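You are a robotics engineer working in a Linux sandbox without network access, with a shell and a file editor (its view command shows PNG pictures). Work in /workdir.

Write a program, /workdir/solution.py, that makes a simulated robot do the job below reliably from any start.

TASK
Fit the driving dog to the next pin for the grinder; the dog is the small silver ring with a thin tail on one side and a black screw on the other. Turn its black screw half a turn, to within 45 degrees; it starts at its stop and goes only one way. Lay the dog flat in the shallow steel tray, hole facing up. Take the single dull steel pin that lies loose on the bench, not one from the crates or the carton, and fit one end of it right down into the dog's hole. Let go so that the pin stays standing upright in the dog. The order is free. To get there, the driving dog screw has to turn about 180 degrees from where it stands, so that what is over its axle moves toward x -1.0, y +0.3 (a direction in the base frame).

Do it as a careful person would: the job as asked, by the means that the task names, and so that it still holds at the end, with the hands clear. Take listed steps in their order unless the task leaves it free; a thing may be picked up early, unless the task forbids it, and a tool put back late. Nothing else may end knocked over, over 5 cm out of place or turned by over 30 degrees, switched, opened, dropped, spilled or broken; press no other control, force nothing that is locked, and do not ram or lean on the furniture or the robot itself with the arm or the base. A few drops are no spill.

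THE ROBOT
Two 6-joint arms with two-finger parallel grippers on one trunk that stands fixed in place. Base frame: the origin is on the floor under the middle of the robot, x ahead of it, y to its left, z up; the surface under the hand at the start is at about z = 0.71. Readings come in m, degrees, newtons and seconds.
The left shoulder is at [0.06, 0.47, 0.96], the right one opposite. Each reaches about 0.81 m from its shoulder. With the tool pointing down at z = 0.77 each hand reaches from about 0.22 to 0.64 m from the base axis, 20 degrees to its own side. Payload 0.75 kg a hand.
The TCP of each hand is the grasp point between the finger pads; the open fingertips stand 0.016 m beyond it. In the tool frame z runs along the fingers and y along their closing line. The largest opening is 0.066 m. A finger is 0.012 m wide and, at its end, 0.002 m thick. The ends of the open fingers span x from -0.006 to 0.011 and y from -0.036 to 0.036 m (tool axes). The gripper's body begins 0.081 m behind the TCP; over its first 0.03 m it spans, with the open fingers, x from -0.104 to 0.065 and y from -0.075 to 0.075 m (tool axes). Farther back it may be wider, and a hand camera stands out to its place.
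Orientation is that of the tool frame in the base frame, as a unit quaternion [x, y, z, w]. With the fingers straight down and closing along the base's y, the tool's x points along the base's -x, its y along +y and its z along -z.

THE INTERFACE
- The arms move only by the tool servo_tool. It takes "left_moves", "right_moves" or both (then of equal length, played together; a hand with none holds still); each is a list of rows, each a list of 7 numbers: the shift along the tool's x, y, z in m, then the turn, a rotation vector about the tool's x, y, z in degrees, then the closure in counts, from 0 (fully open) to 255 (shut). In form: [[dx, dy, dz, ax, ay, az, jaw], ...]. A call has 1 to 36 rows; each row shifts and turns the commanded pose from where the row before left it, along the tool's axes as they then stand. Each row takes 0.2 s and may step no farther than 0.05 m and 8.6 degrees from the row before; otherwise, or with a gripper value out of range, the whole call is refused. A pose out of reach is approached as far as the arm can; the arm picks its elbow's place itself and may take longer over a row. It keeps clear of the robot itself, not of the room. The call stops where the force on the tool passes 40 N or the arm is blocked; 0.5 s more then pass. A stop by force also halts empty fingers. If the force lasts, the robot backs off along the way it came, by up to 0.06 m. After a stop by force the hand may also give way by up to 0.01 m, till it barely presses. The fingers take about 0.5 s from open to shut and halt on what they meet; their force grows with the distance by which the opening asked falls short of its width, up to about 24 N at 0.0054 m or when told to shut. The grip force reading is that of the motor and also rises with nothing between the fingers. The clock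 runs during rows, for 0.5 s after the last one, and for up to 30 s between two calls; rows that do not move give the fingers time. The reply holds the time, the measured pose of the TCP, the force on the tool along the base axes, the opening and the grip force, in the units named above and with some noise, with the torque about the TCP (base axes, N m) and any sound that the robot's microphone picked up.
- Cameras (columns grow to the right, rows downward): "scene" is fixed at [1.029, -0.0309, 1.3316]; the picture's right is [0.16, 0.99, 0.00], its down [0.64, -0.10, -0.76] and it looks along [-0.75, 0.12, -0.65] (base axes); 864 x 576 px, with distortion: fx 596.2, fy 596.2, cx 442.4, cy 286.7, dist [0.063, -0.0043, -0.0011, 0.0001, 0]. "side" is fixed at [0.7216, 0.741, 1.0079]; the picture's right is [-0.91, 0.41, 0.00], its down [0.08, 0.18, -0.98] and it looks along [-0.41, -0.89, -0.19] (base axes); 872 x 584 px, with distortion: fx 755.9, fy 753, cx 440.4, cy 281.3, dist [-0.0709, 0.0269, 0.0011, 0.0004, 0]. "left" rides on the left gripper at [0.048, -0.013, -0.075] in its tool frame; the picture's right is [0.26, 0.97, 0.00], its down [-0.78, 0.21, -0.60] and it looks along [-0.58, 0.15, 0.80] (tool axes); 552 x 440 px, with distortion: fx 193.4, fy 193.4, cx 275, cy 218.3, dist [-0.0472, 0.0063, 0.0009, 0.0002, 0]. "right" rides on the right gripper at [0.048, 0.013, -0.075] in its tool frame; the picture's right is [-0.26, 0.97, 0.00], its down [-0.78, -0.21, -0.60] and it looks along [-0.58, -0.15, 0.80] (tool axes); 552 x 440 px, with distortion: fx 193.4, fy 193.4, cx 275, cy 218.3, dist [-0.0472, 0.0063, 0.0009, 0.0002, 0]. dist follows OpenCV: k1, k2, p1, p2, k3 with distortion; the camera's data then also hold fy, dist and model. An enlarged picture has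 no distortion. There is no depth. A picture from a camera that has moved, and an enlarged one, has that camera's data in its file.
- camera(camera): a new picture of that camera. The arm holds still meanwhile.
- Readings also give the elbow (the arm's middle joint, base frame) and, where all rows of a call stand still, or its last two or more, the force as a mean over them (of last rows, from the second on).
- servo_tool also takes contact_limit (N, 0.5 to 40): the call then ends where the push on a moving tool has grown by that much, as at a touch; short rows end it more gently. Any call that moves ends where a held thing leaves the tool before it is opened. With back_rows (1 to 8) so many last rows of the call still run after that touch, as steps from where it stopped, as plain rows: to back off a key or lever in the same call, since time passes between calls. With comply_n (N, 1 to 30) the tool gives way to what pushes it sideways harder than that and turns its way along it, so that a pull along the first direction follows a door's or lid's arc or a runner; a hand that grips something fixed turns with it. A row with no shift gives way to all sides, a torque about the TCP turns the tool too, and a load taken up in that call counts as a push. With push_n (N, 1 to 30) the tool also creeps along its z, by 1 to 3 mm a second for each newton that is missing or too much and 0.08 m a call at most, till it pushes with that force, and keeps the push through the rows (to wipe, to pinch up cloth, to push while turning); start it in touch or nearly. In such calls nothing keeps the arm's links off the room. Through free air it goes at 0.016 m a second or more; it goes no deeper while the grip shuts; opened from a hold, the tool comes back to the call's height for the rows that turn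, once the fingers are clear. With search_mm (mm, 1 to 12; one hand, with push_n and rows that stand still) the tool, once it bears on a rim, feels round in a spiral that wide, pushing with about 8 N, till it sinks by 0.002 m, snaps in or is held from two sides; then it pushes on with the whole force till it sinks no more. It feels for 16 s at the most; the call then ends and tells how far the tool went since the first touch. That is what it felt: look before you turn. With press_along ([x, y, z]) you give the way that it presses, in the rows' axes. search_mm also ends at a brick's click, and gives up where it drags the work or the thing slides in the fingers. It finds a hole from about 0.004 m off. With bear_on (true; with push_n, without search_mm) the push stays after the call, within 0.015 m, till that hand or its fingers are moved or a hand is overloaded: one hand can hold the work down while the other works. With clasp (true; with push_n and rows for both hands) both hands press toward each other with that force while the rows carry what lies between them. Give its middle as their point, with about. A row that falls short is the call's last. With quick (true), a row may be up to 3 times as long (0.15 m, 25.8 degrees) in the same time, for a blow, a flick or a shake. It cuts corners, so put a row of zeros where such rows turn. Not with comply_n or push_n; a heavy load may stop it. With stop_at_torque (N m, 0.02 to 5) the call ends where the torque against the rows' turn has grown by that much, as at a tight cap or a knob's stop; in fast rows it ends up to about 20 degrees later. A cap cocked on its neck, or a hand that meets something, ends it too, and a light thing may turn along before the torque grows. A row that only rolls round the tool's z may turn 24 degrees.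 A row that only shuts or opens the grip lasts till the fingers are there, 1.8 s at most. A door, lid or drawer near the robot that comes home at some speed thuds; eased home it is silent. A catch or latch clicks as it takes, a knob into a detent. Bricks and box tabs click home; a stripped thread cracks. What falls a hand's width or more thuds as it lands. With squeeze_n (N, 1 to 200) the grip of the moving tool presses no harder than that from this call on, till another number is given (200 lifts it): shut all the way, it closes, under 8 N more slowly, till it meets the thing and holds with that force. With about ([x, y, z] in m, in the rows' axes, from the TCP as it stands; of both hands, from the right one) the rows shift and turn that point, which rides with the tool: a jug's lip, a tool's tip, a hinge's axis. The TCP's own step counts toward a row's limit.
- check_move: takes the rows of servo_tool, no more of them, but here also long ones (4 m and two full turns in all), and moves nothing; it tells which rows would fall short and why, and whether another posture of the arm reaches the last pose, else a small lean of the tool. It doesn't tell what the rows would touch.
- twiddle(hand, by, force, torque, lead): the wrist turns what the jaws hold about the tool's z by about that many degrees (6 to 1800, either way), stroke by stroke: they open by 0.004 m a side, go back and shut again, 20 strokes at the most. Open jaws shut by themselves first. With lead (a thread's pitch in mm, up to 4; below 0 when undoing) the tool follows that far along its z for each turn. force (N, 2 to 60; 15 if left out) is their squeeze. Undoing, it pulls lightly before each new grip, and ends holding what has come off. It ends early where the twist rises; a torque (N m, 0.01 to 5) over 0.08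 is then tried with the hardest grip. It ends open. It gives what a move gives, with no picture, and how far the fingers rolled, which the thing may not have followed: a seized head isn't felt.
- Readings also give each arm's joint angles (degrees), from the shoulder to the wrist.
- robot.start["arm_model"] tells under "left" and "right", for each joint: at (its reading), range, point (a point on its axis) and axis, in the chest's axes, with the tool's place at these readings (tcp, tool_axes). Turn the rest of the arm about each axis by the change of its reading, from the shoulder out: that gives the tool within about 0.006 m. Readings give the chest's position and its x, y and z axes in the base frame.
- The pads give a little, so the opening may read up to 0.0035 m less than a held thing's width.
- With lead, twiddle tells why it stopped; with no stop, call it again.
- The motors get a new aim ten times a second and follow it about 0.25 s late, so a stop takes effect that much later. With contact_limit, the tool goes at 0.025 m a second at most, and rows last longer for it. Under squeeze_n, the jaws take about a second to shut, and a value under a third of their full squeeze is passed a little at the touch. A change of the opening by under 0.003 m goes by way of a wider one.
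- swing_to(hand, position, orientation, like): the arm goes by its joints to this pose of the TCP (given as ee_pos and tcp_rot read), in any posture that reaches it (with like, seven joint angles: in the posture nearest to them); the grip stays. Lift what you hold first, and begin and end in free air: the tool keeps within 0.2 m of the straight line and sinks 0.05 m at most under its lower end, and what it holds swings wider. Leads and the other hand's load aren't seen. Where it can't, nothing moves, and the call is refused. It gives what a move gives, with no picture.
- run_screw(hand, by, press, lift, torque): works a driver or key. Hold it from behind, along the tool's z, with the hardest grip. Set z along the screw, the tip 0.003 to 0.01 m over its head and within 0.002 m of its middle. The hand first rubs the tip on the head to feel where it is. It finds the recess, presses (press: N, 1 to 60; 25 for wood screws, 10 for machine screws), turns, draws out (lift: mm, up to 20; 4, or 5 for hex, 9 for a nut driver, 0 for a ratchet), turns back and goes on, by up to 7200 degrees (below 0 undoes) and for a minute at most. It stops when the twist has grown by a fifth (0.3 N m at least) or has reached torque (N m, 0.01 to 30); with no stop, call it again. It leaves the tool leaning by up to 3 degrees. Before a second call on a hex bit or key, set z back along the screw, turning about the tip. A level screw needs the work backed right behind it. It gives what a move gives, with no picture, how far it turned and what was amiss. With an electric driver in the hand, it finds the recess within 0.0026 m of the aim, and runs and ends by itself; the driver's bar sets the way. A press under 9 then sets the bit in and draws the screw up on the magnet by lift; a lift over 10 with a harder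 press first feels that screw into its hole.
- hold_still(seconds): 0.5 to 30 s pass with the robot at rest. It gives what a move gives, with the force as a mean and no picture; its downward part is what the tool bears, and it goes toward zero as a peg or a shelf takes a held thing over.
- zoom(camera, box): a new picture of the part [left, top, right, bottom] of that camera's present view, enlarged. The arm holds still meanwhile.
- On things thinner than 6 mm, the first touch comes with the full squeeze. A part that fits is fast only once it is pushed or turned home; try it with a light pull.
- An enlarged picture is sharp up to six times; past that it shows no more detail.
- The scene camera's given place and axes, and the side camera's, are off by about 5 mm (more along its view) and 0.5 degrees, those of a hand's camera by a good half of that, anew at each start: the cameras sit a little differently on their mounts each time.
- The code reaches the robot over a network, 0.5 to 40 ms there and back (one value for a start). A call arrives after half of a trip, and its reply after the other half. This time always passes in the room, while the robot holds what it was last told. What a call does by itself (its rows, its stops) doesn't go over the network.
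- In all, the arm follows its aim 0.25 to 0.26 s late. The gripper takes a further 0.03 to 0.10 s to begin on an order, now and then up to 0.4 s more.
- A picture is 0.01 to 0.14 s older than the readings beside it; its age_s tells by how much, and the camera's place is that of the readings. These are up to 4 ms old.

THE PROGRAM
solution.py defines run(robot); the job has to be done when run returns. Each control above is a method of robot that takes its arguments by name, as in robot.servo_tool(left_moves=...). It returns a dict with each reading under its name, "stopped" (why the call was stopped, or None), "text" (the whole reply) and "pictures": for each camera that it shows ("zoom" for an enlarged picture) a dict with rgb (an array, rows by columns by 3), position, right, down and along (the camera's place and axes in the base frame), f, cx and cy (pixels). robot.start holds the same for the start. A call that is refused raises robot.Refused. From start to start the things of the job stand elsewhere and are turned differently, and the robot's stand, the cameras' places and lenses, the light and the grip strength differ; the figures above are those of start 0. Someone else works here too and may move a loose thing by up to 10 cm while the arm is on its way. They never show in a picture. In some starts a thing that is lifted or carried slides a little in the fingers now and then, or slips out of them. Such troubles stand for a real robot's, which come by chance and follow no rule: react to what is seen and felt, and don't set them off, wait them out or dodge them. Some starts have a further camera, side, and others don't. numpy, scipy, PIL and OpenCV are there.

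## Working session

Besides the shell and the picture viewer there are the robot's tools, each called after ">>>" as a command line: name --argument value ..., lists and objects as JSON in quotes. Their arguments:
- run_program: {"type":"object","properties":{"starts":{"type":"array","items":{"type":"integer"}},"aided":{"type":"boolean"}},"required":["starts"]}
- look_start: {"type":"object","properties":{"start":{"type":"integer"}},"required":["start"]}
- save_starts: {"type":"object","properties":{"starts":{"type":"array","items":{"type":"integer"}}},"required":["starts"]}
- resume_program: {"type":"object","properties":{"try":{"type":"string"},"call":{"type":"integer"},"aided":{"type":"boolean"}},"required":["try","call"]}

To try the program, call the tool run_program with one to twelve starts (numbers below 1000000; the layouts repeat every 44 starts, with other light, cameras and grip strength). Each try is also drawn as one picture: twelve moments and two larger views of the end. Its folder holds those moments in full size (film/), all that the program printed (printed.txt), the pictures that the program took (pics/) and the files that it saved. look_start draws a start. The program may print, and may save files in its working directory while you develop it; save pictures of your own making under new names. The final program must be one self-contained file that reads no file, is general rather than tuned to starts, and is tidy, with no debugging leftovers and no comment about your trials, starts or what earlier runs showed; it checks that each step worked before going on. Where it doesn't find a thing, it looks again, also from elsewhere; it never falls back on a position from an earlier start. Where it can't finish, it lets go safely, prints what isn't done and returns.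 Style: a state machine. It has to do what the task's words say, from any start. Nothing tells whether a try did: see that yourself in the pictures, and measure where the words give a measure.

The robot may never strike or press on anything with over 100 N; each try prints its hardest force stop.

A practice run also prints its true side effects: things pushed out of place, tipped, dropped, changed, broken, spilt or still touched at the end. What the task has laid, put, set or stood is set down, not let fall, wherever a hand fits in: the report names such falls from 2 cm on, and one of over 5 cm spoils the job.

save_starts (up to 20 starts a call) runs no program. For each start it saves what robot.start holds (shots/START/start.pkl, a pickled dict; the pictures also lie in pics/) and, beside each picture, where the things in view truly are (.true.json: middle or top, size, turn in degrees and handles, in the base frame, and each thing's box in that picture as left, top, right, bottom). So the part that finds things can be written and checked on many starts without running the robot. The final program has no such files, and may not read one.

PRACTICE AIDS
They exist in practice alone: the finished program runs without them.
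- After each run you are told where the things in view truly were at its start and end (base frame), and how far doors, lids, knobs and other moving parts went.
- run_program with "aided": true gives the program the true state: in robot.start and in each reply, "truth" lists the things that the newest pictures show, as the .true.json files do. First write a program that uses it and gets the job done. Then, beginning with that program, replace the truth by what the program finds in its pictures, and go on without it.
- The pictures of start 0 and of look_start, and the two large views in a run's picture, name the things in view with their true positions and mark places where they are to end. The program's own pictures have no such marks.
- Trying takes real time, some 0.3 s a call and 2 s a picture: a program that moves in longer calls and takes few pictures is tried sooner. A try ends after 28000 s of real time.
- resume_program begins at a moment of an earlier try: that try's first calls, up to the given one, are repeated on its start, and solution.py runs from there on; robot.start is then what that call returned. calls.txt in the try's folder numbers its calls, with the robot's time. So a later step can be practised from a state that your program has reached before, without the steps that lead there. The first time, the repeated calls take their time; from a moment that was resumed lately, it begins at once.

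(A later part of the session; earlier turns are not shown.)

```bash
    def leverage(self, camera, model, place):
        """How the filter's unknowns show in a camera's sighting of a thing."""
        H = np.zeros((6, len(self.doubt)))
        if camera == "scene":
            lever = np.radians(np.cross(np.eye(3), 1000 * (place - self.scene[:3, 3])).T)
            H[:, self.SLOTS[camera]] = np.block([[np.eye(3), lever], [np.zeros((3, 3)), np.eye(3)]])
        else:
            H[:, self.SLOTS[camera]] = self.arms[camera].chain.jacobian(self.arms[camera].joints, place)
        H[[0, 1, 5], self.SLOTS[model]] = -np.eye(3)
        H[2, self.SLOTS["bench"]] = -1
        return H

    def scatter(self, camera, model):
        """By how many millimetres and degrees a camera may see a resting thing off its believed pose."""
        H = self.leverage(camera, model, self.resting[model][:3, 3])
        spread = np.sqrt(np.diag(H @ self.doubt @ H.T))
        return 3 + spread[:3].max(), 0.5 + spread[3:5].max()

    def sight(self, camera, model, fit):
        """Take in a sighting of a thing that lies flat. False, and nothing changes, if it can't be lying so."""
        ray = 1000 * (fit.pose - self.camera(camera))[:3, 3]
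        noise = 4 * fit.covariance + np.diag([0.8] * 3 + [0.4] * 3) ** 2
        noise[:3, :3] += 0.008 ** 2 * np.outer(ray, ray)
        if model is PIN:
            noise[3:, 3:] += 1e4 * np.outer(fit.pose[:3, 0], fit.pose[:3, 0])
        H = self.leverage(camera, model, fit.pose[:3, 3])
        before = self.doubt.copy(), dict(self.resting)
        for moved in (False, True)[model not in self.resting:]:
            if moved:
                self.assume(model, self.lying(model, fit.pose))
            miss = offset(fit.pose, self.resting[model])
            surprise = miss @ np.linalg.solve(H @ self.doubt @ H.T + noise, miss)
            trace("      sight", camera, model.name, miss, round(surprise, 1))
            if surprise < 30:
                self.absorb(H, miss, noise)
                return True
        self.doubt, self.resting = before
        return False


class Eyes:
    """Takes pictures and finds the things in them."""

    def __init__(self, robot, arms, world):
        self.robot, self.arms, self.world = robot, arms, world
        self.wide = {name: View.of(robot.start["pictures"][name]) for name in ("scene", "left", "right")}

    def screens(self, *without):
        fingers = [solid.moved(arm.pose) for arm in self.arms.values() for solid in Fingers(arm.opening).solids]
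        loads = [box.moved(arm.held) for arm in self.arms.values() if arm.load and arm.load not in without
                 for box in arm.load.boxes]
        return [solid.grown(0.0008) for solid in fingers + loads + self.world.boxes(*without)]

    def covers(self, camera, points):
        """The share of some points that lie in a camera's field."""
        wide = self.wide[camera]
        wide.frame = self.world.camera(camera)
        return wide.holds(wide.project(points)).mean()

    def zoom(self, camera, points, margin):
        """An enlarged picture of some points with a margin (m) round them."""
        wide = self.wide[camera]
        wide.frame = self.world.camera(camera)
        pixels = wide.project(points)
        pad = margin * wide.focus / max((points.mean(axis=0) - wide.eye) @ wide.frame[:3, 2], 0.03)
        low, high = np.clip([pixels.min(axis=0) - pad, pixels.max(axis=0) + pad], 0, wide.size)
        size = wide.size * np.clip(((high - low) / wide.size).max(), 1 / 7, 0.99)
        low = np.clip((low + high - size) / 2, 0, wide.size - size)
        reply = self.robot.zoom(camera=camera, box=[int(v) for v in (*low, *(low + size))])
        view = View.of(reply["pictures"]["zoom"])
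        view.frame = wide.frame
        return view

    def fit_mount(self, arm):
        """Place a hand's camera by the fingertips in its picture."""
        fingers = Fingers(arm.opening)
        view = self.zoom(arm.side, apply(arm.pose, fingers.bounds), 0.012)
        fit = locate(view, fingers, arm.pose, (3, 3, 3, 0.3, 0.3, 0.3), 0.01)
        show("fingers", view, fingers, arm.pose, fit)
        if fit.quality > 0.5:
            arm.mount = inv(fit.pose) @ view.frame
        return fit.quality > 0.5

    def examine(self, camera, model, guess, millimetres, degrees, any_yaw=False):
        """The fit of a thing near a guess in an enlarged picture, or None if it doesn't show there."""
        if self.covers(camera, apply(guess, model.bounds)) < 0.4:
            return None
        reach = 0.012 + 0.002 * millimetres
        view = self.zoom(camera, apply(guess, model.bounds), reach)
        view.screens = self.screens(model)
        spread = [millimetres] * 3 + [0.01 if model is PIN else degrees, degrees, max(degrees, 3)]
        fit = locate(view, model, guess, spread, reach, yaws=range(0, 360, 12) if any_yaw else (0,))
        if model is PIN:
            fit = fit._replace(quality=fit.quality - 0.7 * refine(view, Overrun(), fit.pose, fit.pose, [0.01] * 6, [0.8]).quality)
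        show(f"{camera} {model.name}", view, model, guess, fit)
        return fit if fit.quality > model.SURE and fit.seen > 0.3 else None

    def look(self, camera, model):
        """Whether a thing lies about where it is believed to; the sighting is taken in."""
        fit = self.examine(camera, model, self.world.resting[model], *self.world.scatter(camera, model), model is DOG)
        return bool(fit) and self.world.sight(camera, model, fit)

    def find(self, camera, models):
        """Search all of the bench that a camera shows."""
        view = View.of(self.robot.camera(camera=camera)["pictures"][camera])
        millimetres, degrees = (14, 0.8) if camera == "scene" else (10, 2.5)
        for model in models:
            view.frame, view.screens = self.world.camera(camera), self.screens(model)
            fits = []
            for score, guess in candidates(view, model):
                trace("   candidate", model.name, round(score, 2), guess[:3, 3] * 1000, heading(guess[:3, 0]))
                if fit := self.examine(camera, model, guess, millimetres, degrees, model is DOG):
                    fits.append(fit)
                    if fit.quality > model.SURE + 0.15 and fit.seen > 0.8:
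                        break
            for fit in sorted(fits, key=lambda fit: -fit.quality * fit.seen):
                if fit.seen > 0.6 and self.world.sight(camera, model, fit):
                    break

    def gauge(self, pin, end):
        """Where one end of the upright pin is from the dog's hole, and the pin's axis, by all cameras that show both."""
        dog, hole = self.world.resting[DOG], self.world.hole
        expected = apply(pin, end * EX) - hole
        normals, values, errors = list(np.eye(3)), list(expected), [0.01, 0.01, 0.003]
        planes = [0.03 * pin[:3, 1], 0.03 * pin[:3, 2]]
        for camera in self.wide:
            points = np.vstack([apply(dog, DOG.bounds), apply(pin, np.outer((0.03, end), EX))])
            if self.covers(camera, np.array([hole, hole + expected])) < 1:
                continue
            view = self.zoom(camera, points, 0.012)
            view.screens = self.screens(PIN)
            stick = locate(view, PIN, pin, (5, 5, 5, 0.01, 2, 2), 0.015)
            show(camera + " stick", view, PIN, pin, stick)
            view.screens = self.screens(PIN, DOG) + [PIN.solids[0].grown(0.0005).moved(stick.pose)]
            ring = locate(view, DOG, dog, (5, 5, 5, 1, 1, 5), 0.015)
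            show(camera + " ring", view, DOG, dog, ring)
            if stick.quality < 0.4 or ring.quality < 0.35 or min(stick.seen, ring.seen) < 0.2:
                continue
            seen = swing(apply(ring.pose, DOG.REST * EZ) - view.eye, hole - view.eye, view.eye) @ stick.pose
            ray = apply(seen, end * EX) - view.eye
            across = unit(np.cross(seen[:3, 0], ray))
            pixel = np.linalg.norm(ray) / view.focus[0]
            for normal, error in ((across, 0.00005 + 0.4 * pixel), (unit(np.cross(ray, across)), 0.0002 + pixel)):
                normals.append(normal)
                values.append(normal @ (view.eye - hole))
                errors.append(error)
            planes.append(unit(np.cross(stick.pose[:3, 0], stick.pose[:3, 3] - view.eye)))
        if len(planes) < 3:
            return None
        axis = np.linalg.svd(np.array(planes))[2][-1]
        place = consensus(np.array(normals), np.array(values), np.array(errors))
        trace("   gauge", 1000 * place, "expected", 1000 * expected, "residuals", 1000 * (np.array(normals) @ place - values)[3:], "lean", np.degrees(axis[:2] * np.sign(axis[2])), np.degrees(np.array(planes)[2:] @ axis))
        return place, axis * np.sign(axis @ pin[:3, 0])
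E
python3 - <<'E'
s=open('/workdir/dev/vision.py').read()
s=s.replace('BINS = 12\n','BINS = 12\nBENCH = 0.71\n')
s=s.replace('''    def slope(self, blur):''','''    def from_above(self, height, step):
        return self.flattened(DOWNWARD, np.array([0.47, 0, BENCH + height]), (0.45, 0.8), step)

    def slope(self, blur):''')
s=s.replace('''def locate(view, model, guess, spread, reach, level=False, yaws=(0,)):
    """Find a model within reach of a guess. With level, it is slid along the bench rather than across the view."""''','''def locate(view, model, guess, spread, reach, yaws=(0,)):
    """Find a model within reach of a guess."""''').replace("axes = DOWNWARD if level else (swing","axes = (swing")
s+='''

def candidates(view, model, count=4):
    """The likeliest separate places of a thing lying on the bench, with their scores."""
    places = corners((0.25, 0.45, 0.65), np.arange(-0.4, 0.5, 0.2), [BENCH + model.REST])
    guesses = [flat(*place, yaw) for place in places for yaw in np.arange(0, model.period, model.yaw_step)]
    level = view.from_above(model.REST, 0.0015)
    level.screens = []
    chosen = []
    for score, T in search(level, model, guesses, 0.1, 400, crowding=0.8):
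        if all(gap(T, other)[0] > 0.04 for _, other in chosen) and view.outline(model, T)[3] > 0.6:
            chosen.append((score, T))
        if len(chosen) == count:
            break
    return chosen


def red_bins(view):
    """Boxes round whatever is red and stands tall on the bench."""
    step, red = 0.005, True
    for height in (0.075, 0.01):
        level = view.from_above(height, step)
        red = red & (level.image[..., 0] > 12 + 1.8 * level.image[..., 1:].max(axis=-1))
    boxes = []
    for outline in cv2.findContours(red.astype(np.uint8), cv2.RETR_EXTERNAL, cv2.CHAIN_APPROX_SIMPLE)[0]:
        if cv2.contourArea(outline) * step ** 2 > 0.002:
            ground = level.eye[:2] + (outline[:, 0] - level.centre) * (step, -step)
            (x, y), (long, wide), yaw = cv2.minAreaRect(ground.astype(np.float32))
            box = Solid.box((-long / 2, long / 2), (-wide / 2, wide / 2), (0, 0.12))
            boxes.append(box.grown(0.012).moved(flat(x, y, BENCH, yaw)))
    return boxes


def consensus(normals, values, errors):
    """The point that agrees best with planes of given errors, paying little heed to those that stand out."""
    weights = 1 / errors
    for tolerance in np.geomspace(40, 2, 12):
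        point = np.linalg.lstsq(normals * weights[:, None], values * weights, rcond=None)[0]
        weights = 1 / np.hypot(errors, (normals @ point - values) / tolerance)
    return point
'''
open('/workdir/dev/vision.py','w').write(s)
s=open('/workdir/dev/shapes.py').read()
s=s.replace('''    period, yaw_step = 360, 8
''','''    period, yaw_step, SURE = 360, 8, 0.4
''').replace('''    period, yaw_step = 180, 1.5
''','''    period, yaw_step, SURE = 180, 1.5, 0.45
''')
s=s.replace('''class Tray:''','''class Overrun:
    """The pin's flanks carried on beyond its ends, where a real pin shows no edges."""

    solids = []

    def edges(self, eye):
        return np.vstack([flanks(EX, s * (Pin.HALF + 0.004), s * (Pin.HALF + 0.018), Pin.REST, 8, eye) for s in (-1, 1)])


class Tray:''')
open('/workdir/dev/shapes.py','w').write(s)
s=open('/workdir/dev/plan.py').read()
s=s.replace("np.stack([raised(backed(T, 0.05), 0.04), raised(backed(T, 0.01), 0.018), T, raised(T, LIFT)], -3)","np.stack([backed(T, 0.08), backed(T, 0.028), T, raised(T, LIFT)], -3)")
open('/workdir/dev/plan.py','w').write(s)
E
cat > job.py <<'E'
from plan import *
from contextlib import suppress
from enum import Enum

# --------------------------------------------------------------------------- the job

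State = Enum("State", "PREPARE SURVEY CHOOSE REACH GRIP SET_ASIDE OFFER_SCREW TURN_SCREW LAY_DOG AIM_PIN ENTER SEAT "
                      "RELEASE INSPECT FINISH RECOVER GIVE_UP DONE")


class Job:
    """The state machine. Each state is the method of its name and returns the next state."""

    HALF_TURN = 180
    PARK = np.array([10., 5, 85, 0, 85, 0])
    MOST_SETBACKS, MOST_STEPS = 14, 150

    def __init__(self, robot):
        self.arms = {side: Arm(robot, side) for side in ("left", "right")}
        self.arms["left"].partner, self.arms["right"].partner = self.arms["right"], self.arms["left"]
        self.world = World(self.arms, View.of(robot.start["pictures"]["scene"]))
        self.eyes = Eyes(robot, self.arms, self.world)
        self.planner = Planner(self.arms, self.world)
        self.troubles = (Setback, robot.Refused)
        self.turned, self.entries, self.pin_stands = 0.0, 0, False
        self.pick = self.bearing = self.target = None

    def run(self):
        state, steps, setbacks = State.PREPARE, 0, 0
        while state is not State.DONE:
            steps += 1
            if steps > self.MOST_STEPS or setbacks > self.MOST_SETBACKS:
                state = State.GIVE_UP
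            report(self, state)
            try:
                state = getattr(self, state.name.lower())()
            except self.troubles as trouble:
                print(f"{state.name}: {trouble}")
                trace("SETBACK", trouble)
                state, setbacks = State.RECOVER, setbacks + 1

    # What is known

    @property
    def holder(self):
        return next((arm for arm in self.arms.values() if arm.load), None)

    @property
    def screw_turned(self):
        return self.turned > self.HALF_TURN - 15

    @property
    def dog_laid(self):
        return DOG in self.world.resting and self.world.in_tray(apply(self.world.resting[DOG], DOG.core), 0.004)

    @property
    def wanted(self):
        return PIN if self.screw_turned and self.dog_laid else DOG

    @property
    def missing(self):
        loads = [arm.load for arm in self.arms.values()]
        return [model for model in (TRAY, DOG, PIN) if model not in self.world.resting and model not in loads]

    @property
    def depth(self):
        """How far the held pin's lower end is below the mouth of the hole."""
        return (self.target - apply(self.holder.held, PIN.HALF * EX))[2]

    # Shared steps

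    def travel(self, arm, joints):
        if abs(joints - arm.joints).max() > 2:
            arm.anchor()
            arm.land(self.planner.route(arm, joints), 0.7 if arm.load else 1.0)
            trace("   travel", arm.side, joints, "miss", arm.joints - joints)
        if abs(joints - arm.joints).max() > 20:
            raise Setback(f"the {arm.side} arm did not arrive")

    def park(self, *arms):
        for arm in arms:
            if not arm.load:
                self.travel(arm, self.PARK)

    def watch(self, arm, target, elevation):
        """Bring an empty hand's camera to bear on a point, if that can be done."""
        viewpoint = None if arm.load else self.planner.viewpoint(arm, target, elevation)
        if viewpoint:
            self.travel(arm, viewpoint.joints)
        return bool(viewpoint)

    def lookouts(self):
        """The cameras to search with: first as they stand, then with the arms out of the way, then from close by."""
        yield from ("scene", "left", "right")
        self.park(*self.arms.values())
        yield "scene"
        for x, y in ((0.4, 0.1), (0.55, 0.25), (0.6, -0.05), (0.32, 0.3)):
            for arm in self.arms.values():
                self.park(arm.partner)
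                if self.watch(arm, np.array([x, y * np.sign(arm.chain.shoulder[1]), self.world.bench]), 65):
                    yield arm.side

    def confirm(self, model, *cameras):
        if not any(self.eyes.look(camera, model) for camera in cameras):
            self.world.forget(model)
            raise Setback(f"the {model.name} doesn't show where it was")

    def check_load(self, arm):
        """See how the load now sits in the fingers."""
        fit = self.eyes.examine(arm.side, arm.load, arm.held, 3, 3)
        if fit:
            grasp = inv(arm.pose) @ fit.pose
            arm.grasp = squared(grasp) if arm.load is PIN else grasp

    def put_down(self, arm, place):
        model = arm.load
        self.check_load(arm)
        arm.settle(raised(place, 0.008) @ inv(arm.grasp), 0.0015)
        self.check_load(arm)
        arm.line(raised(place, -0.0015) @ inv(arm.grasp), free=False)
        trace("   put", offset(arm.held, place))
        self.world.assume(model, self.world.lying(model, arm.held), 4)
        arm.withdraw(0.08)
        self.confirm(model, arm.side, "scene")

    def over_hole(self, height, aside=0.0):
        return upright(self.target + aside + height * EZ, self.bearing) @ inv(self.holder.grasp)

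    # States

    def prepare(self):
        for arm in self.arms.values():
            self.eyes.fit_mount(arm)
        return State.SURVEY

    def survey(self):
        if not self.missing:
            return State.CHOOSE
        for camera in self.lookouts():
            self.eyes.find(camera, self.missing)
            if not self.missing:
                for side in self.arms:
                    self.eyes.look(side, TRAY)
                return State.CHOOSE
        raise Setback("not found: " + ", ".join(model.name for model in self.missing))

    def choose(self):
        if not self.holder:
            return State.REACH
        if self.holder.load is not self.wanted or not self.pick.working:
            return State.SET_ASIDE
        if self.wanted is PIN:
            return State.AIM_PIN
        return State.LAY_DOG if self.screw_turned else State.OFFER_SCREW

    def reach(self):
        self.pick = pick = self.planner.pick(self.wanted)
        trace("   pick", pick.arm.side, pick.model.name, pick.working, round(pick.cost, 1), pick.joints, pick.grip[:3, 2], 1000 * pick.grip[:3, 3])
        self.park(pick.arm.partner)
        self.travel(pick.arm, pick.joints)
        self.confirm(pick.model, pick.arm.side)
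        return State.GRIP

    def grip(self):
        arm, model = self.pick.arm, self.pick.model
        planned = self.world.resting[model] @ self.pick.grip
        cost, joints = self.planner.picking(arm, model, planned[None])
        if np.isinf(cost[0]) or abs(joints[0] - arm.joints).max() > 40:
            return State.REACH
        arm.set_opening(model.WIDTH + SPARE)
        arm.settle(approach(planned)[1], 0.002)
        self.confirm(model, arm.side)
        lying = self.world.resting[model]
        if gap(lying @ self.pick.grip, planned)[0] > 0.005:
            return State.GRIP
        arm.settle(lying @ self.pick.grip, tries=3)
        trace("   at", offset(arm.pose, lying @ self.pick.grip))
        arm.set_opening(0)
        self.world.forget(model)
        if not arm.grips(model.WIDTH):
            raise Setback(f"the fingers shut to {arm.opening:.4f} m, which isn't the {model.name}'s width")
        self.world.vacated.append(apply(lying, model.bounds))
        grasp = inv(arm.pose) @ lying
        arm.load, arm.grasp = model, squared(grasp) if model is PIN else grasp
        arm.line(raised(arm.pose, LIFT))
        self.check_load(arm)
        return State.CHOOSE

    def set_aside(self):
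        arm = self.holder
        onward = self.planner.onward(arm.load) if arm.load is self.wanted else [0, 0]
        spot = self.planner.put(arm, *self.planner.spots(arm.load, onward))
        if not spot:
            raise Setback(f"no place to put the {arm.load.name} down")
        self.park(arm.partner)
        self.travel(arm, spot[1])
        self.put_down(arm, spot[0])
        return State.CHOOSE

    def offer_screw(self):
        meeting = self.planner.meeting(self.holder, self.HALF_TURN - self.turned)
        if not meeting:
            return State.SET_ASIDE
        self.park(self.holder.partner)
        self.travel(self.holder, meeting.joints)
        self.check_load(self.holder)
        trace("   meeting", 1000 * self.holder.held[:3, 3], self.holder.held[:3, 0])
        return State.TURN_SCREW

    def turn_screw(self):
        holder, turner = self.holder, self.holder.partner
        dog, degrees = holder.held, self.HALF_TURN - self.turned
        cost, joints, rolls = self.planner.turning(turner, dog[None], degrees)
        best = cheapest(cost[0], joints[0])
        if not best:
            raise Setback("the free hand can't reach the screw")
        roll = rolls[best.index]
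        self.travel(turner, best.joints)
        for back, scatter in ((0.018, 8), (0, 3), (0, 2)):
            fit = self.eyes.examine(turner.side, DOG, dog, scatter, 2)
            if not fit:
                raise Setback("the free hand's camera doesn't show the screw")
            dog = fit.pose
            if back:
                turner.set_opening(0.035)
            turner.settle(dog @ on_screw(roll, back), 0.0008)
        turner.set_opening(0)
        if not turner.grips(2 * DOG.HEAD):
            raise Setback("the fingers missed the screw's head")
        for share in (0.25, 0.5, 0.75, 1):
            before = inv(holder.pose) @ turner.pose
            try:
                turner.line(dog @ on_screw(roll + share * degrees), free=False)
            finally:
                if holder.grips(DOG.WIDTH):
                    self.turned += rotvec(inv(before) @ inv(holder.pose) @ turner.pose)[2]
            trace("   turned", round(self.turned, 1), turner.opening, holder.opening, truth_text(turner.reply.get("truth")))
            if not turner.grips(2 * DOG.HEAD):
                raise Setback("the fingers came off the screw's head")
        turner.withdraw(0.05)
        return State.CHOOSE

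    def lay_dog(self):
        arm = self.holder
        self.park(arm.partner)
        self.check_load(arm)
        berth = self.planner.put(arm, *self.planner.berths())
        if not berth:
            return State.SET_ASIDE
        within_tray = inv(self.world.resting[TRAY]) @ berth[0]
        trace("   berth", 1000 * within_tray[:3, 3], heading(within_tray[:3, 0]))
        self.travel(arm, berth[1])
        self.confirm(TRAY, arm.side, "scene")
        berth = self.planner.put(arm, (self.world.resting[TRAY] @ within_tray)[None], 0)
        if not berth or abs(berth[1] - arm.joints).max() > 20:
            return State.LAY_DOG
        arm.line(raised(berth[0], 0.03) @ inv(arm.grasp))
        self.put_down(arm, berth[0])
        return State.CHOOSE

    def aim_pin(self):
        arm, hole = self.holder, self.world.hole
        cost, joints, bearings = self.planner.inserting(arm, hole[None], arm.grasp[None])
        best = cheapest(cost[0, :, 0], joints[0, :, 0])
        if not best:
            return State.SET_ASIDE
        self.park(arm.partner)
        self.travel(arm, best.joints)
        self.watch(arm.partner, hole, 38)
        self.confirm(TRAY, arm.partner.side, "scene", arm.side)
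        self.confirm(DOG, arm.partner.side, "scene", arm.side)
        if np.linalg.norm(self.world.hole - hole) > 0.015 or not self.dog_laid:
            return State.CHOOSE
        self.check_load(arm)
        self.bearing, self.target = bearings[0][best.index], self.world.hole
        return State.ENTER

    def enter(self):
        arm = self.holder
        for _ in range(4):
            arm.settle(self.over_hole(0.013), 0.002)
            gauged = self.eyes.gauge(arm.held, PIN.HALF)
            if not gauged:
                raise Setback("no camera shows the pin over the dog")
            (place, axis), tip = gauged, apply(arm.held, PIN.HALF * EX)
            self.target = tip - place
            arm.grasp = inv(arm.pose) @ swing(arm.held[:3, 0], axis, tip) @ arm.held
            if np.linalg.norm(place[:2]) < 0.0025 and place[2] > 0.008 and angle(axis, -EZ) < 1.5:
                break
        phase, self.entries = 2.4 * self.entries, self.entries + 1
        aside = min(0.0003 * (self.entries // 2), 0.0012) * np.array([np.cos(phase), np.sin(phase), 0])
        outward = unit((self.target - arm.chain.shoulder) * (1, 1, 0))
        arm.settle(self.over_hole(0.004, aside + 0.001 * outward), 0.0015)
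        tip = apply(arm.grasp, PIN.HALF * EX)
        arm.creep(tip, self.target + aside)
        arm.dip(tip, 0.0022 - self.depth)
        trace("   dipped", 1000 * (apply(arm.held, PIN.HALF * EX) - self.target), truth_text(arm.reply.get("truth")))
        if self.depth > 0.0008:
            return State.SEAT
        arm.line(raised(arm.pose, 0.012))
        return State.ENTER

    def seat(self):
        arm, depths = self.holder, []
        for step in range(20):
            depths.append(self.depth)
            if self.depth > 2 * DOG.REST - 0.0005 or (step > 2 and depths[-3] > max(0.0115, self.depth - 0.0003)):
                return State.RELEASE
            wiggle = 0.001 * np.array([np.cos(2.4 * step), np.sin(2.4 * step), 0])
            arm.line(self.over_hole(-self.depth - 0.003, wiggle - 0.0003 * self.world.resting[DOG][:3, 0]), free=False)
            trace("      seat", 1000 * (apply(arm.held, PIN.HALF * EX) - self.target), truth_text(arm.reply.get("truth")))
        arm.line(raised(arm.pose, self.depth + 0.012))
        return State.ENTER

    def release(self):
        self.world.assume(PIN, upright(self.world.hole - 2 * DOG.REST * EZ, self.bearing), 0)
        self.holder.withdraw(0.05)
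        return State.INSPECT

    def inspect(self):
        gauged = self.eyes.gauge(self.world.resting[PIN], -PIN.HALF)
        if not gauged:
            self.world.forget(PIN)
            raise Setback("the pin doesn't show standing in the dog")
        self.pin_stands = True
        return State.FINISH

    def finish(self):
        self.park(self.pick.arm.partner, self.pick.arm)
        print(f"Done: the screw is turned by {self.turned:.0f} degrees and the pin stands in the dog, in the tray.")
        return State.DONE

    def recover(self):
        for arm in self.arms.values():
            if arm.load and arm.opening < 0.004:
                arm.load = None
        for arm in self.arms.values():
            if not arm.load and arm.jaw:
                arm.withdraw(0.04)
        return State.FINISH if self.pin_stands else State.SURVEY

    def give_up(self):
        with suppress(*self.troubles):
            self.recover()
        with suppress(*self.troubles):
            if self.holder:
                self.set_aside()
        with suppress(*self.troubles):
            self.park(*self.arms.values())
        left = {"turning the screw": self.screw_turned, "laying the dog in the tray": self.dog_laid,
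                "standing the pin in the dog": self.pin_stands}
        print("Stopped. Not done:", ", ".join(step for step, done in left.items() if not done) or "parking the arms")
        return State.DONE


def run(robot):
    Job(robot).run()
E
cat >> devtools.py <<'E'


def report(job, state):
    r = job.arms["left"].reply
    trace(f"== {state.name} t={r['time']:.0f}", {m.name: (1000 * T[:3, 3]).round().tolist() + [round(heading(T[:3, 0]))] for m, T in job.world.resting.items()},
          [a.opening for a in job.arms.values()], truth_text(r.get("truth")))
    if state.name in ("FINISH", "GIVE_UP"):
        trace("bias", [a.chain.bias for a in job.arms.values()], job.world.bench)
E
cat > tplan.py <<'E'
import sys,time
from dbg import start,truth
import sol
from sol import *
cv2.setNumThreads(1)
class R:
    Refused=KeyError
def sim(s,rng=None):
    r=R(); r.start=start(s); J=Job(r); W=J.world; P=J.planner; t=truth(s)
    for m in (TRAY,DOG,PIN): W.assume(m,t[m.name],1)
    if rng is not None:
        m=(DOG,PIN)[rng.integers(2)]
        while True:
            a=rng.uniform(0,7);T=pose(rng.uniform(.03,.1)*np.array([np.cos(a),np.sin(a),0]))@t[m.name]@turn(rng.uniform(-30,30)*EZ)
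            if clearance(apply(T,m.core),0.015,P.obstacles(m))>0 and T[0,3]>0.24: break
        W.assume(m,T,1)
    out=[f'{s:2d} bins{len(W.bins)}']+([f'{m.name}->{T[:2,3]}'] if rng is not None else [])
    def go(a,q):
        if abs(q-a.joints).max()>2:
            st=P.route(a,q); z=max(a.chain.forward(x)[2,3] for x in st)
            if a.load: out.append(f'[z{z-.71:.2f} dq{abs(q-a.joints).max():.0f}{"X" if q[4]*a.joints[4]<0 else ""}]')
            a.joints=q.copy()
    def park(a): go(a,Job.PARK)
    def setpose(a,T): a.joints=a.chain.follow(T,a.joints)
    def put(a,spot):
        park(a.partner); go(a,spot[1]); W.assume(a.load,spot[0],1); setpose(a,backed(spot[0]@inv(a.grasp),.08)); a.load=None
    def aside(a):
        spot=P.put(a,*P.spots(a.load,P.onward(a.load)))
        if not spot: raise Setback('nospot')
        out.append(f'aside({spot[0][0,3]:.2f},{spot[0][1,3]:.2f},{heading(spot[0][:3,0]):.0f})'); put(a,spot)
    t0=time.time()
    try:
        for k in range(7):
            p=P.pick(J.wanted); a=p.arm; z=p.grip[:3,2]
            out.append(f'| {a.side[0]}:{p.model.name}{"" if p.working else "~"} c{p.cost:.1f} tilt{-np.degrees(np.arcsin(p.grip[2,0])):.0f} lean{np.degrees(np.arcsin(p.grip[2,1])):.0f}')
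            park(a.partner); go(a,p.joints); L=W.resting[p.model]; W.forget(p.model); W.vacated.append(apply(L,p.model.bounds))
            a.load=p.model; a.grasp=inv(p.grip) if p.model is DOG else squared(inv(p.grip)); setpose(a,raised(L@p.grip,LIFT))
            if not p.working: aside(a); continue
            if p.model is DOG:
                if not J.screw_turned:
                    m=P.meeting(a,180)
                    if not m: out.append('NOMEET'); aside(a); continue
                    go(a,m.joints); c,j,ro=P.turning(a.partner,a.held[None],180); b=cheapest(c[0],j[0]); go(a.partner,b.joints)
                    out.append(f'meet({a.held[0,3]:.2f},{a.held[1,3]:.2f},{a.held[2,3]-.71:.2f},y{heading(a.held[:3,0]):.0f},p{np.degrees(np.arcsin(a.held[2,0])):.0f},r{ro[b.index]})c{b.cost:.1f}')
                    for sh in (.25,.5,.75,1): setpose(a.partner,a.held@on_screw(ro[b.index]+180*sh,.05))
                    J.turned=180
                park(a.partner); b=P.put(a,*P.berths())
                if not b: out.append('NOBERTH'); aside(a); continue
                put(a,b); out.append('laid')
            else:
                c,j,be=P.inserting(a,W.hole[None],a.grasp[None]); b=cheapest(c[0,:,0],j[0,:,0]); go(a,b.joints)
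                v=P.viewpoint(a.partner,W.hole,38); out.append(f'ins c{b.cost:.1f} a{b.index[0]*15-45}')
                if v:
                    go(a.partner,v.joints); d=W.hole-W.camera(a.partner.side)[:3,3]; out.append(f'view d{np.linalg.norm(d):.2f} az{wrap(heading(d)-be[0][b.index]):.0f}')
                else: out.append('NOVIEW')
                setpose(a,backed(raised(a.pose,-.044),.05)); a.load=None; W.assume(PIN,upright(W.hole-.014*EZ,0),0); park(a.partner); park(a)
                break
        else: out.append('LOOP')
    except Setback as e: out.append(f'FAIL {e}')
    print(*out,f'{time.time()-t0:.0f}s',flush=True)
if __name__=='__main__':
    for s in eval(sys.argv[1]): sim(s%44,np.random.default_rng(s) if s>=44 else None)
E
python3 build.py plan job; OMP_NUM_THREADS=1 python3 tplan.py "range(6)"
```

```text
 0 bins1 | l:dog c6.8 tilt30 lean0 [z0.06 dq120X] meet(0.36,0.00,0.05,y-70,p35,r-90)c2.0 [z0.06 dq98] laid | r:pin c7.9 tilt-30 lean0 [z0.16 dq71] ins c4.9 a15 view d0.30 az-102 1s
 1 bins1 | r:dog c4.3 tilt30 lean0 [z0.08 dq31] meet(0.48,-0.14,0.07,y110,p25,r-90)c2.9 [z0.08 dq31] laid | r:pin c3.6 tilt-30 lean0 [z0.13 dq101X] ins c1.6 a0 view d0.46 az-74 1s
 2 bins1 | l:dog c4.3 tilt30 lean0 [z0.06 dq69] meet(0.42,0.07,0.05,y-90,p35,r-90)c2.1 [z0.06 dq87X] laid | r:pin~ c15.2 tilt15 lean0 aside(0.45,-0.03,160) [z0.06 dq47] | l:pin c4.6 tilt-30 lean0 [z0.13 dq126X] ins c2.3 a0 view d0.38 az78 3s
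 3 bins1 | l:dog c4.1 tilt30 lean0 [z0.06 dq35] meet(0.42,0.07,0.05,y-110,p25,r-90)c2.1 [z0.06 dq33] laid | r:pin~ c20.0 tilt-29 lean-16 aside(0.45,0.07,40) [z0.06 dq45] | l:pin c4.2 tilt-30 lean0 [z0.13 dq99X] ins c2.0 a0 view d0.38 az81 2s
 4 bins1 | l:dog c5.3 tilt30 lean0 [z0.06 dq88] meet(0.36,-0.00,0.05,y-90,p35,r-90)c1.9 [z0.10 dq142] laid | r:pin c3.8 tilt-30 lean0 [z0.13 dq77X] ins c2.4 a0 view d0.30 az-91 1s
 5 bins1 | r:dog c4.9 tilt30 lean0 [z0.06 dq92X] meet(0.30,-0.00,0.05,y70,p25,r-90)c2.3 [z0.06 dq59X] laid | r:pin c4.1 tilt-22 lean0 [z0.13 dq114X] ins c1.6 a0 view d0.30 az-85 1s
```

```bash
cd /workdir/dev; export OMP_NUM_THREADS=1; (python3 tplan.py "range(6,25)" > /tmp/p1.txt & python3 tplan.py "range(25,44)" > /tmp/p2.txt; wait); cat /tmp/p1.txt /tmp/p2.txt | sed 's/\[[^]]*\] //g; s/ lean0//g; s/ lean-0//g'
```

```text
 6 bins1 | l:dog c5.9 tilt40 meet(0.36,-0.07,0.07,y-90,p25,r-90)c2.2 laid | r:pin c3.1 tilt-30 ins c1.9 a0 view d0.30 az-92 2s
 7 bins1 | r:dog c7.2 tilt30 meet(0.42,-0.00,0.05,y90,p25,r-90)c2.2 laid | r:pin c4.0 tilt-22 ins c1.9 a0 view d0.26 az-85 1s
 8 bins0 | l:dog c4.3 tilt30 meet(0.42,0.07,0.05,y-90,p35,r-90)c2.1 laid | r:pin~ c17.2 tilt15 lean8 aside(0.42,-0.03,140) | l:pin c3.8 tilt-30 ins c2.0 a0 view d0.38 az81 3s
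 9 bins0 | l:dog c7.1 tilt30 meet(0.42,0.00,0.05,y-110,p35,r-90)c1.8 laid | r:pin~ c27.0 tilt0 lean16 aside(0.45,-0.07,140) | l:pin c5.4 tilt-30 ins c2.3 a0 view d0.34 az77 3s
10 bins0 | r:dog c6.4 tilt40 meet(0.30,0.00,0.05,y70,p25,r-90)c2.3 laid | r:pin c4.5 tilt-30 ins c2.8 a0 view d0.30 az-91 1s
11 bins1 | r:dog c4.3 tilt30 meet(0.36,-0.14,0.05,y90,p25,r-90)c2.7 laid | r:pin c3.4 tilt-30 ins c1.7 a0 view d0.30 az-91 1s
12 bins1 | r:dog c4.8 tilt30 meet(0.36,-0.00,0.07,y90,p15,r-90)c2.4 laid | r:pin c10.5 tilt-21 lean16 ins c1.4 a0 view d0.30 az-95 1s
13 bins1 | r:dog c4.3 tilt30 meet(0.42,-0.00,0.05,y110,p25,r-90)c2.2 laid | r:pin c3.4 tilt-30 ins c1.7 a0 view d0.38 az-79 1s
14 bins1 | l:dog~ c14.2 tilt0 aside(0.35,0.11,40) | l:dog c4.2 tilt30 meet(0.36,-0.00,0.05,y-90,p35,r-90)c1.9 laid | r:pin c4.3 tilt-30 ins c2.5 a0 view d0.30 az-93 4s
15 bins1 | r:dog~ c14.5 tilt0 aside(0.35,-0.17,-40) | r:dog c3.5 tilt30 meet(0.36,-0.14,0.05,y90,p25,r-90)c2.7 laid | r:pin c5.1 tilt-22 ins c1.4 a0 view d0.30 az-96 3s
16 bins1 | l:dog c5.2 tilt40 meet(0.36,-0.07,0.05,y-90,p25,r-90)c2.1 laid | r:pin c3.5 tilt-30 ins c1.6 a0 view d0.30 az-98 1s
17 bins1 | l:dog c4.6 tilt30 meet(0.30,-0.07,0.07,y-90,p25,r-50)c2.6 laid | r:pin c4.3 tilt-22 ins c1.9 a0 view d0.30 az-101 1s
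18 bins1 | r:dog c4.4 tilt30 meet(0.42,-0.14,0.07,y110,p25,r-90)c2.4 laid | r:pin c3.8 tilt-30 ins c1.5 a0 view d0.34 az-83 1s
19 bins0 | l:dog c5.5 tilt30 meet(0.36,0.07,0.05,y-90,p35,r-90)c1.9 laid | r:pin c5.2 tilt-22 ins c2.8 a0 view d0.30 az-90 1s
20 bins1 | l:dog~ c15.1 tilt0 aside(0.38,0.04,0) | l:dog c4.5 tilt30 meet(0.36,0.00,0.05,y-90,p35,r-90)c1.9 laid | r:pin c4.9 tilt-22 ins c2.2 a0 view d0.30 az-87 3s
21 bins1 | r:dog c5.3 tilt40 meet(0.42,0.00,0.05,y110,p25,r-90)c2.2 laid | r:pin c3.7 tilt-30 ins c1.8 a0 view d0.30 az-85 1s
22 bins1 | l:dog~ c18.6 tilt15 aside(0.42,0.04,-20) | l:dog c8.4 tilt30 meet(0.36,0.00,0.05,y-90,p35,r-90)c1.9 laid | r:pin c8.5 tilt-30 ins c5.4 a-15 view d0.34 az-67 3s
23 bins1 | l:dog c4.3 tilt30 meet(0.48,0.00,0.05,y-90,p25,r-90)c2.1 laid | l:pin c7.7 tilt-29 lean-16 ins c1.9 a0 view d0.46 az75 1s
24 bins0 | r:dog c5.4 tilt30 meet(0.42,-0.07,0.05,y110,p25,r-90)c2.2 laid | r:pin c3.1 tilt-30 ins c2.0 a0 view d0.30 az-85 1s
25 bins1 | r:dog c5.6 tilt30 meet(0.48,-0.07,0.05,y110,p25,r-90)c2.4 laid | r:pin c5.4 tilt-22 ins c2.5 a-15 view d0.38 az-64 2s
26 bins1 | r:dog c6.0 tilt30 meet(0.42,0.00,0.05,y90,p35,r-90)c2.2 laid | r:pin c3.6 tilt-30 ins c2.6 a0 view d0.30 az-89 1s
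27 bins1 | r:dog c6.1 tilt30 meet(0.36,-0.14,0.05,y90,p25,r-90)c2.7 laid | r:pin c3.4 tilt-30 ins c1.8 a0 view d0.30 az-86 1s
28 bins1 | r:dog c5.3 tilt30 meet(0.36,0.00,0.05,y90,p25,r-90)c2.2 laid | r:pin c6.7 tilt-22 ins c2.6 a0 view d0.30 az-89 1s
29 bins1 | r:dog~ c14.9 tilt0 aside(0.42,-0.17,-20) | r:dog c3.8 tilt30 meet(0.30,-0.00,0.05,y90,p25,r-130)c3.2 laid | r:pin c3.1 tilt-30 ins c1.8 a0 view d0.30 az-99 3s
30 bins1 | l:dog c11.4 tilt40 meet(0.42,0.00,0.05,y-110,p35,r-90)c1.9 laid | r:pin~ c14.7 tilt15 aside(0.42,-0.07,100) | l:pin c5.9 tilt-30 ins c3.0 a15 view d0.34 az64 3s
31 bins1 | l:dog~ c15.7 tilt15 aside(0.45,0.04,20) | r:dog c5.4 tilt30 meet(0.42,0.07,0.05,y90,p25,r-90)c2.2 laid | r:pin c3.6 tilt-30 ins c1.8 a0 view d0.26 az-90 3s
32 bins1 | l:dog~ c16.1 tilt0 aside(0.45,0.07,20) | l:dog c5.5 tilt40 meet(0.42,0.07,0.05,y-90,p35,r-90)c2.1 laid | l:pin c4.8 tilt-30 ins c2.7 a0 view d0.30 az80 2s
33 bins0 | l:dog c4.2 tilt30 meet(0.42,0.07,0.05,y-90,p35,r-90)c2.1 laid | r:pin~ c14.2 tilt15 aside(0.45,-0.03,160) | l:pin c4.3 tilt-30 ins c2.2 a0 view d0.50 az72 4s
34 bins1 | r:dog c5.6 tilt30 meet(0.42,-0.07,0.05,y110,p25,r-90)c2.2 laid | r:pin c3.6 tilt-30 ins c2.5 a0 view d0.34 az-78 1s
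35 bins0 | r:dog c5.6 tilt40 meet(0.36,-0.07,0.05,y90,p25,r-90)c2.4 laid | r:pin c4.2 tilt-30 ins c2.2 a0 view d0.30 az-88 1s
36 bins1 | r:dog c6.6 tilt40 meet(0.36,-0.07,0.05,y90,p25,r-90)c2.4 laid | r:pin c5.9 tilt-22 ins c2.6 a0 view d0.30 az-90 1s
37 bins1 | r:dog c5.1 tilt30 meet(0.36,0.00,0.05,y90,p35,r-90)c2.1 laid | r:pin c3.6 tilt-30 ins c2.3 a0 view d0.30 az-88 1s
38 bins1 | l:dog~ c18.0 tilt0 aside(0.42,0.04,-100) | l:dog c6.0 tilt30 meet(0.42,0.00,0.07,y-90,p25,r-90)c2.0 laid | r:pin c6.3 tilt-22 ins c3.7 a0 view d0.30 az-87 2s
39 bins1 | r:dog c7.3 tilt40 meet(0.48,-0.14,0.11,y110,p15,r-90)c2.4 laid | r:pin c4.1 tilt-30 ins c3.2 a-15 view d0.34 az-66 1s
40 bins1 | r:dog~ c15.4 tilt-20 aside(0.31,-0.14,-80) | r:dog c4.4 tilt30 meet(0.30,-0.07,0.05,y90,p25,r-130)c3.4 laid | r:pin c3.3 tilt-30 ins c1.7 a0 view d0.30 az-96 3s
41 bins1 | r:dog c4.5 tilt30 meet(0.42,-0.00,0.05,y90,p25,r-90)c2.2 laid | r:pin c3.5 tilt-30 ins c1.4 a0 view d0.30 az-91 1s
42 bins1 | r:dog c4.7 tilt30 meet(0.36,-0.00,0.05,y90,p25,r-90)c2.2 laid | r:pin c5.3 tilt-30 ins c2.8 a0 view d0.30 az-88 1s
43 bins1 | l:dog c5.9 tilt30 meet(0.36,0.00,0.05,y-70,p35,r-90)c2.0 laid | r:pin c4.6 tilt-22 ins c2.2 a0 view d0.30 az-91 1s
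```

>>> run_program --starts '[28,1]' --aided true

```text
start 28: the program ran to its end; ended at 246 s after 135 calls; force stops 0; side effects: none; picture: runs/024_start28/film.png
truly, at the start (base frame, m): driving dog screw middle [0.358, 0.059, 0.717], turned to 0.0 degrees (shut 0.0, open 450.0); driving dog middle [0.369, 0.015, 0.717], turned 104.0 degrees; steel tray top [0.549, -0.011, 0.713], turned -112.0 degrees; unground steel pin middle [0.328, -0.134, 0.716], turned 39.0 degrees; driving dog bore top [0.365, 0.031, 0.71], turned 84.0 degrees; steel tray middle [0.549, -0.011, 0.722], turned -112.0 degrees; red reject bin middle [0.58, -0.39, 0.772], turned -90.0 degrees; comparator plunger middle [0.811, 0.18, 0.879], slid to -0.0 (shut 0.0, open 0.005); index card middle [0.69, -0.16, 0.711], turned -90.0 degrees; rubber stamp middle [0.7, -0.02, 0.749], turned 90.0 degrees; comparator arm middle [0.87, 0.18, 0.867], turned to 100.0 degrees (shut 0.0, open 100.0)
truly, at the end (base frame, m): driving dog screw middle [0.556, -0.027, 0.721], turned to 181.9 degrees (shut 0.0, open 450.0); driving dog middle [0.514, -0.043, 0.721], turned 20.0 degrees; steel tray top [0.549, -0.011, 0.713], turned -112.0 degrees; unground steel pin middle [0.529, -0.037, 0.789], turned -142.0 degrees; driving dog bore top [0.529, -0.037, 0.714], turned 0.0 degrees; red reject bin middle [0.58, -0.39, 0.772], turned -90.0 degrees; ground steel pin middle [0.627, 0.704, 0.822], turned -173.0 degrees; grey pin crate middle [0.618, 0.739, 0.858], turned 97.0 degrees
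truly, parts that move: driving dog screw turns from 0 (shut) to 450 (open) degrees: 0 at the start, 0 to 181.9 on the way, 181.9 at the end; comparator plunger slides from 0 (shut) to 5 (open) mm: -0 at the start, -0 to -0 on the way, -0 at the end; comparator arm turns from 0 (shut) to 100 (open) degrees: 100 at the start, 100 to 100 on the way, 100 at the end; screw tip slides from 0 (shut) to 1 (open) mm: 0.5 at the start, 0.5 to 0.5 on the way, 0.5 at the end; degreaser spray bottle trigger turns from 0 (shut) to 20 (open) degrees: -0 at the start, -0 to -0 on the way, -0 at the end
Done: the screw is turned by 180 degrees and the pin stands in the dog, in the tray.

start 1: the program ran to its end; ended at 207 s after 116 calls; force stops 0; side effects: none; picture: runs/024_start1/film.png
truly, at the start (base frame, m): driving dog screw middle [0.475, -0.082, 0.717], turned to 0.0 degrees (shut 0.0, open 450.0); driving dog middle [0.483, -0.126, 0.717], turned 100.0 degrees; steel tray top [0.621, -0.311, 0.713], turned -39.0 degrees; unground steel pin middle [0.382, -0.31, 0.716], turned -135.0 degrees; driving dog bore top [0.48, -0.11, 0.71], turned 80.0 degrees; steel tray middle [0.621, -0.311, 0.722], turned -39.0 degrees; tool drawer middle [0.47, -0.259, 0.607], slid to 0.0 (shut 0.0, open 0.3); red reject bin middle [0.417, -0.615, 0.772], turned -135.0 degrees; index card middle [0.657, -0.53, 0.711], turned -135.0 degrees
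truly, at the end (base frame, m): driving dog screw middle [0.585, -0.251, 0.721], turned to 181.3 degrees (shut 0.0, open 450.0); driving dog middle [0.58, -0.296, 0.721], turned 84.0 degrees; steel tray top [0.621, -0.311, 0.713], turned -39.0 degrees; unground steel pin middle [0.582, -0.28, 0.789], turned -2.0 degrees; driving dog bore top [0.582, -0.279, 0.714], turned 64.0 degrees; red reject bin middle [0.417, -0.615, 0.772], turned -135.0 degrees; steel tray middle [0.621, -0.311, 0.722], turned -39.0 degrees; index card middle [0.657, -0.53, 0.711], turned -135.0 degrees; rubber stamp middle [0.764, -0.439, 0.749], turned 45.0 degrees
truly, parts that move: driving dog screw turns from 0 (shut) to 450 (open) degrees: 0 at the start, 0 to 181.3 on the way, 181.3 at the end; tool drawer slides from 0 (shut) to 300 (open) mm: 0 at the start, 0 to 0 on the way, 0 at the end; supplies drawer slides from 0 (shut) to 300 (open) mm: 0 at the start, 0 to 0 on the way, 0 at the end; screw tip slides from 0 (shut) to 1 (open) mm: 0.5 at the start, 0.5 to 0.5 on the way, 0.5 at the end
Done: the screw is turned by 180 degrees and the pin stands in the dog, in the tray.
```

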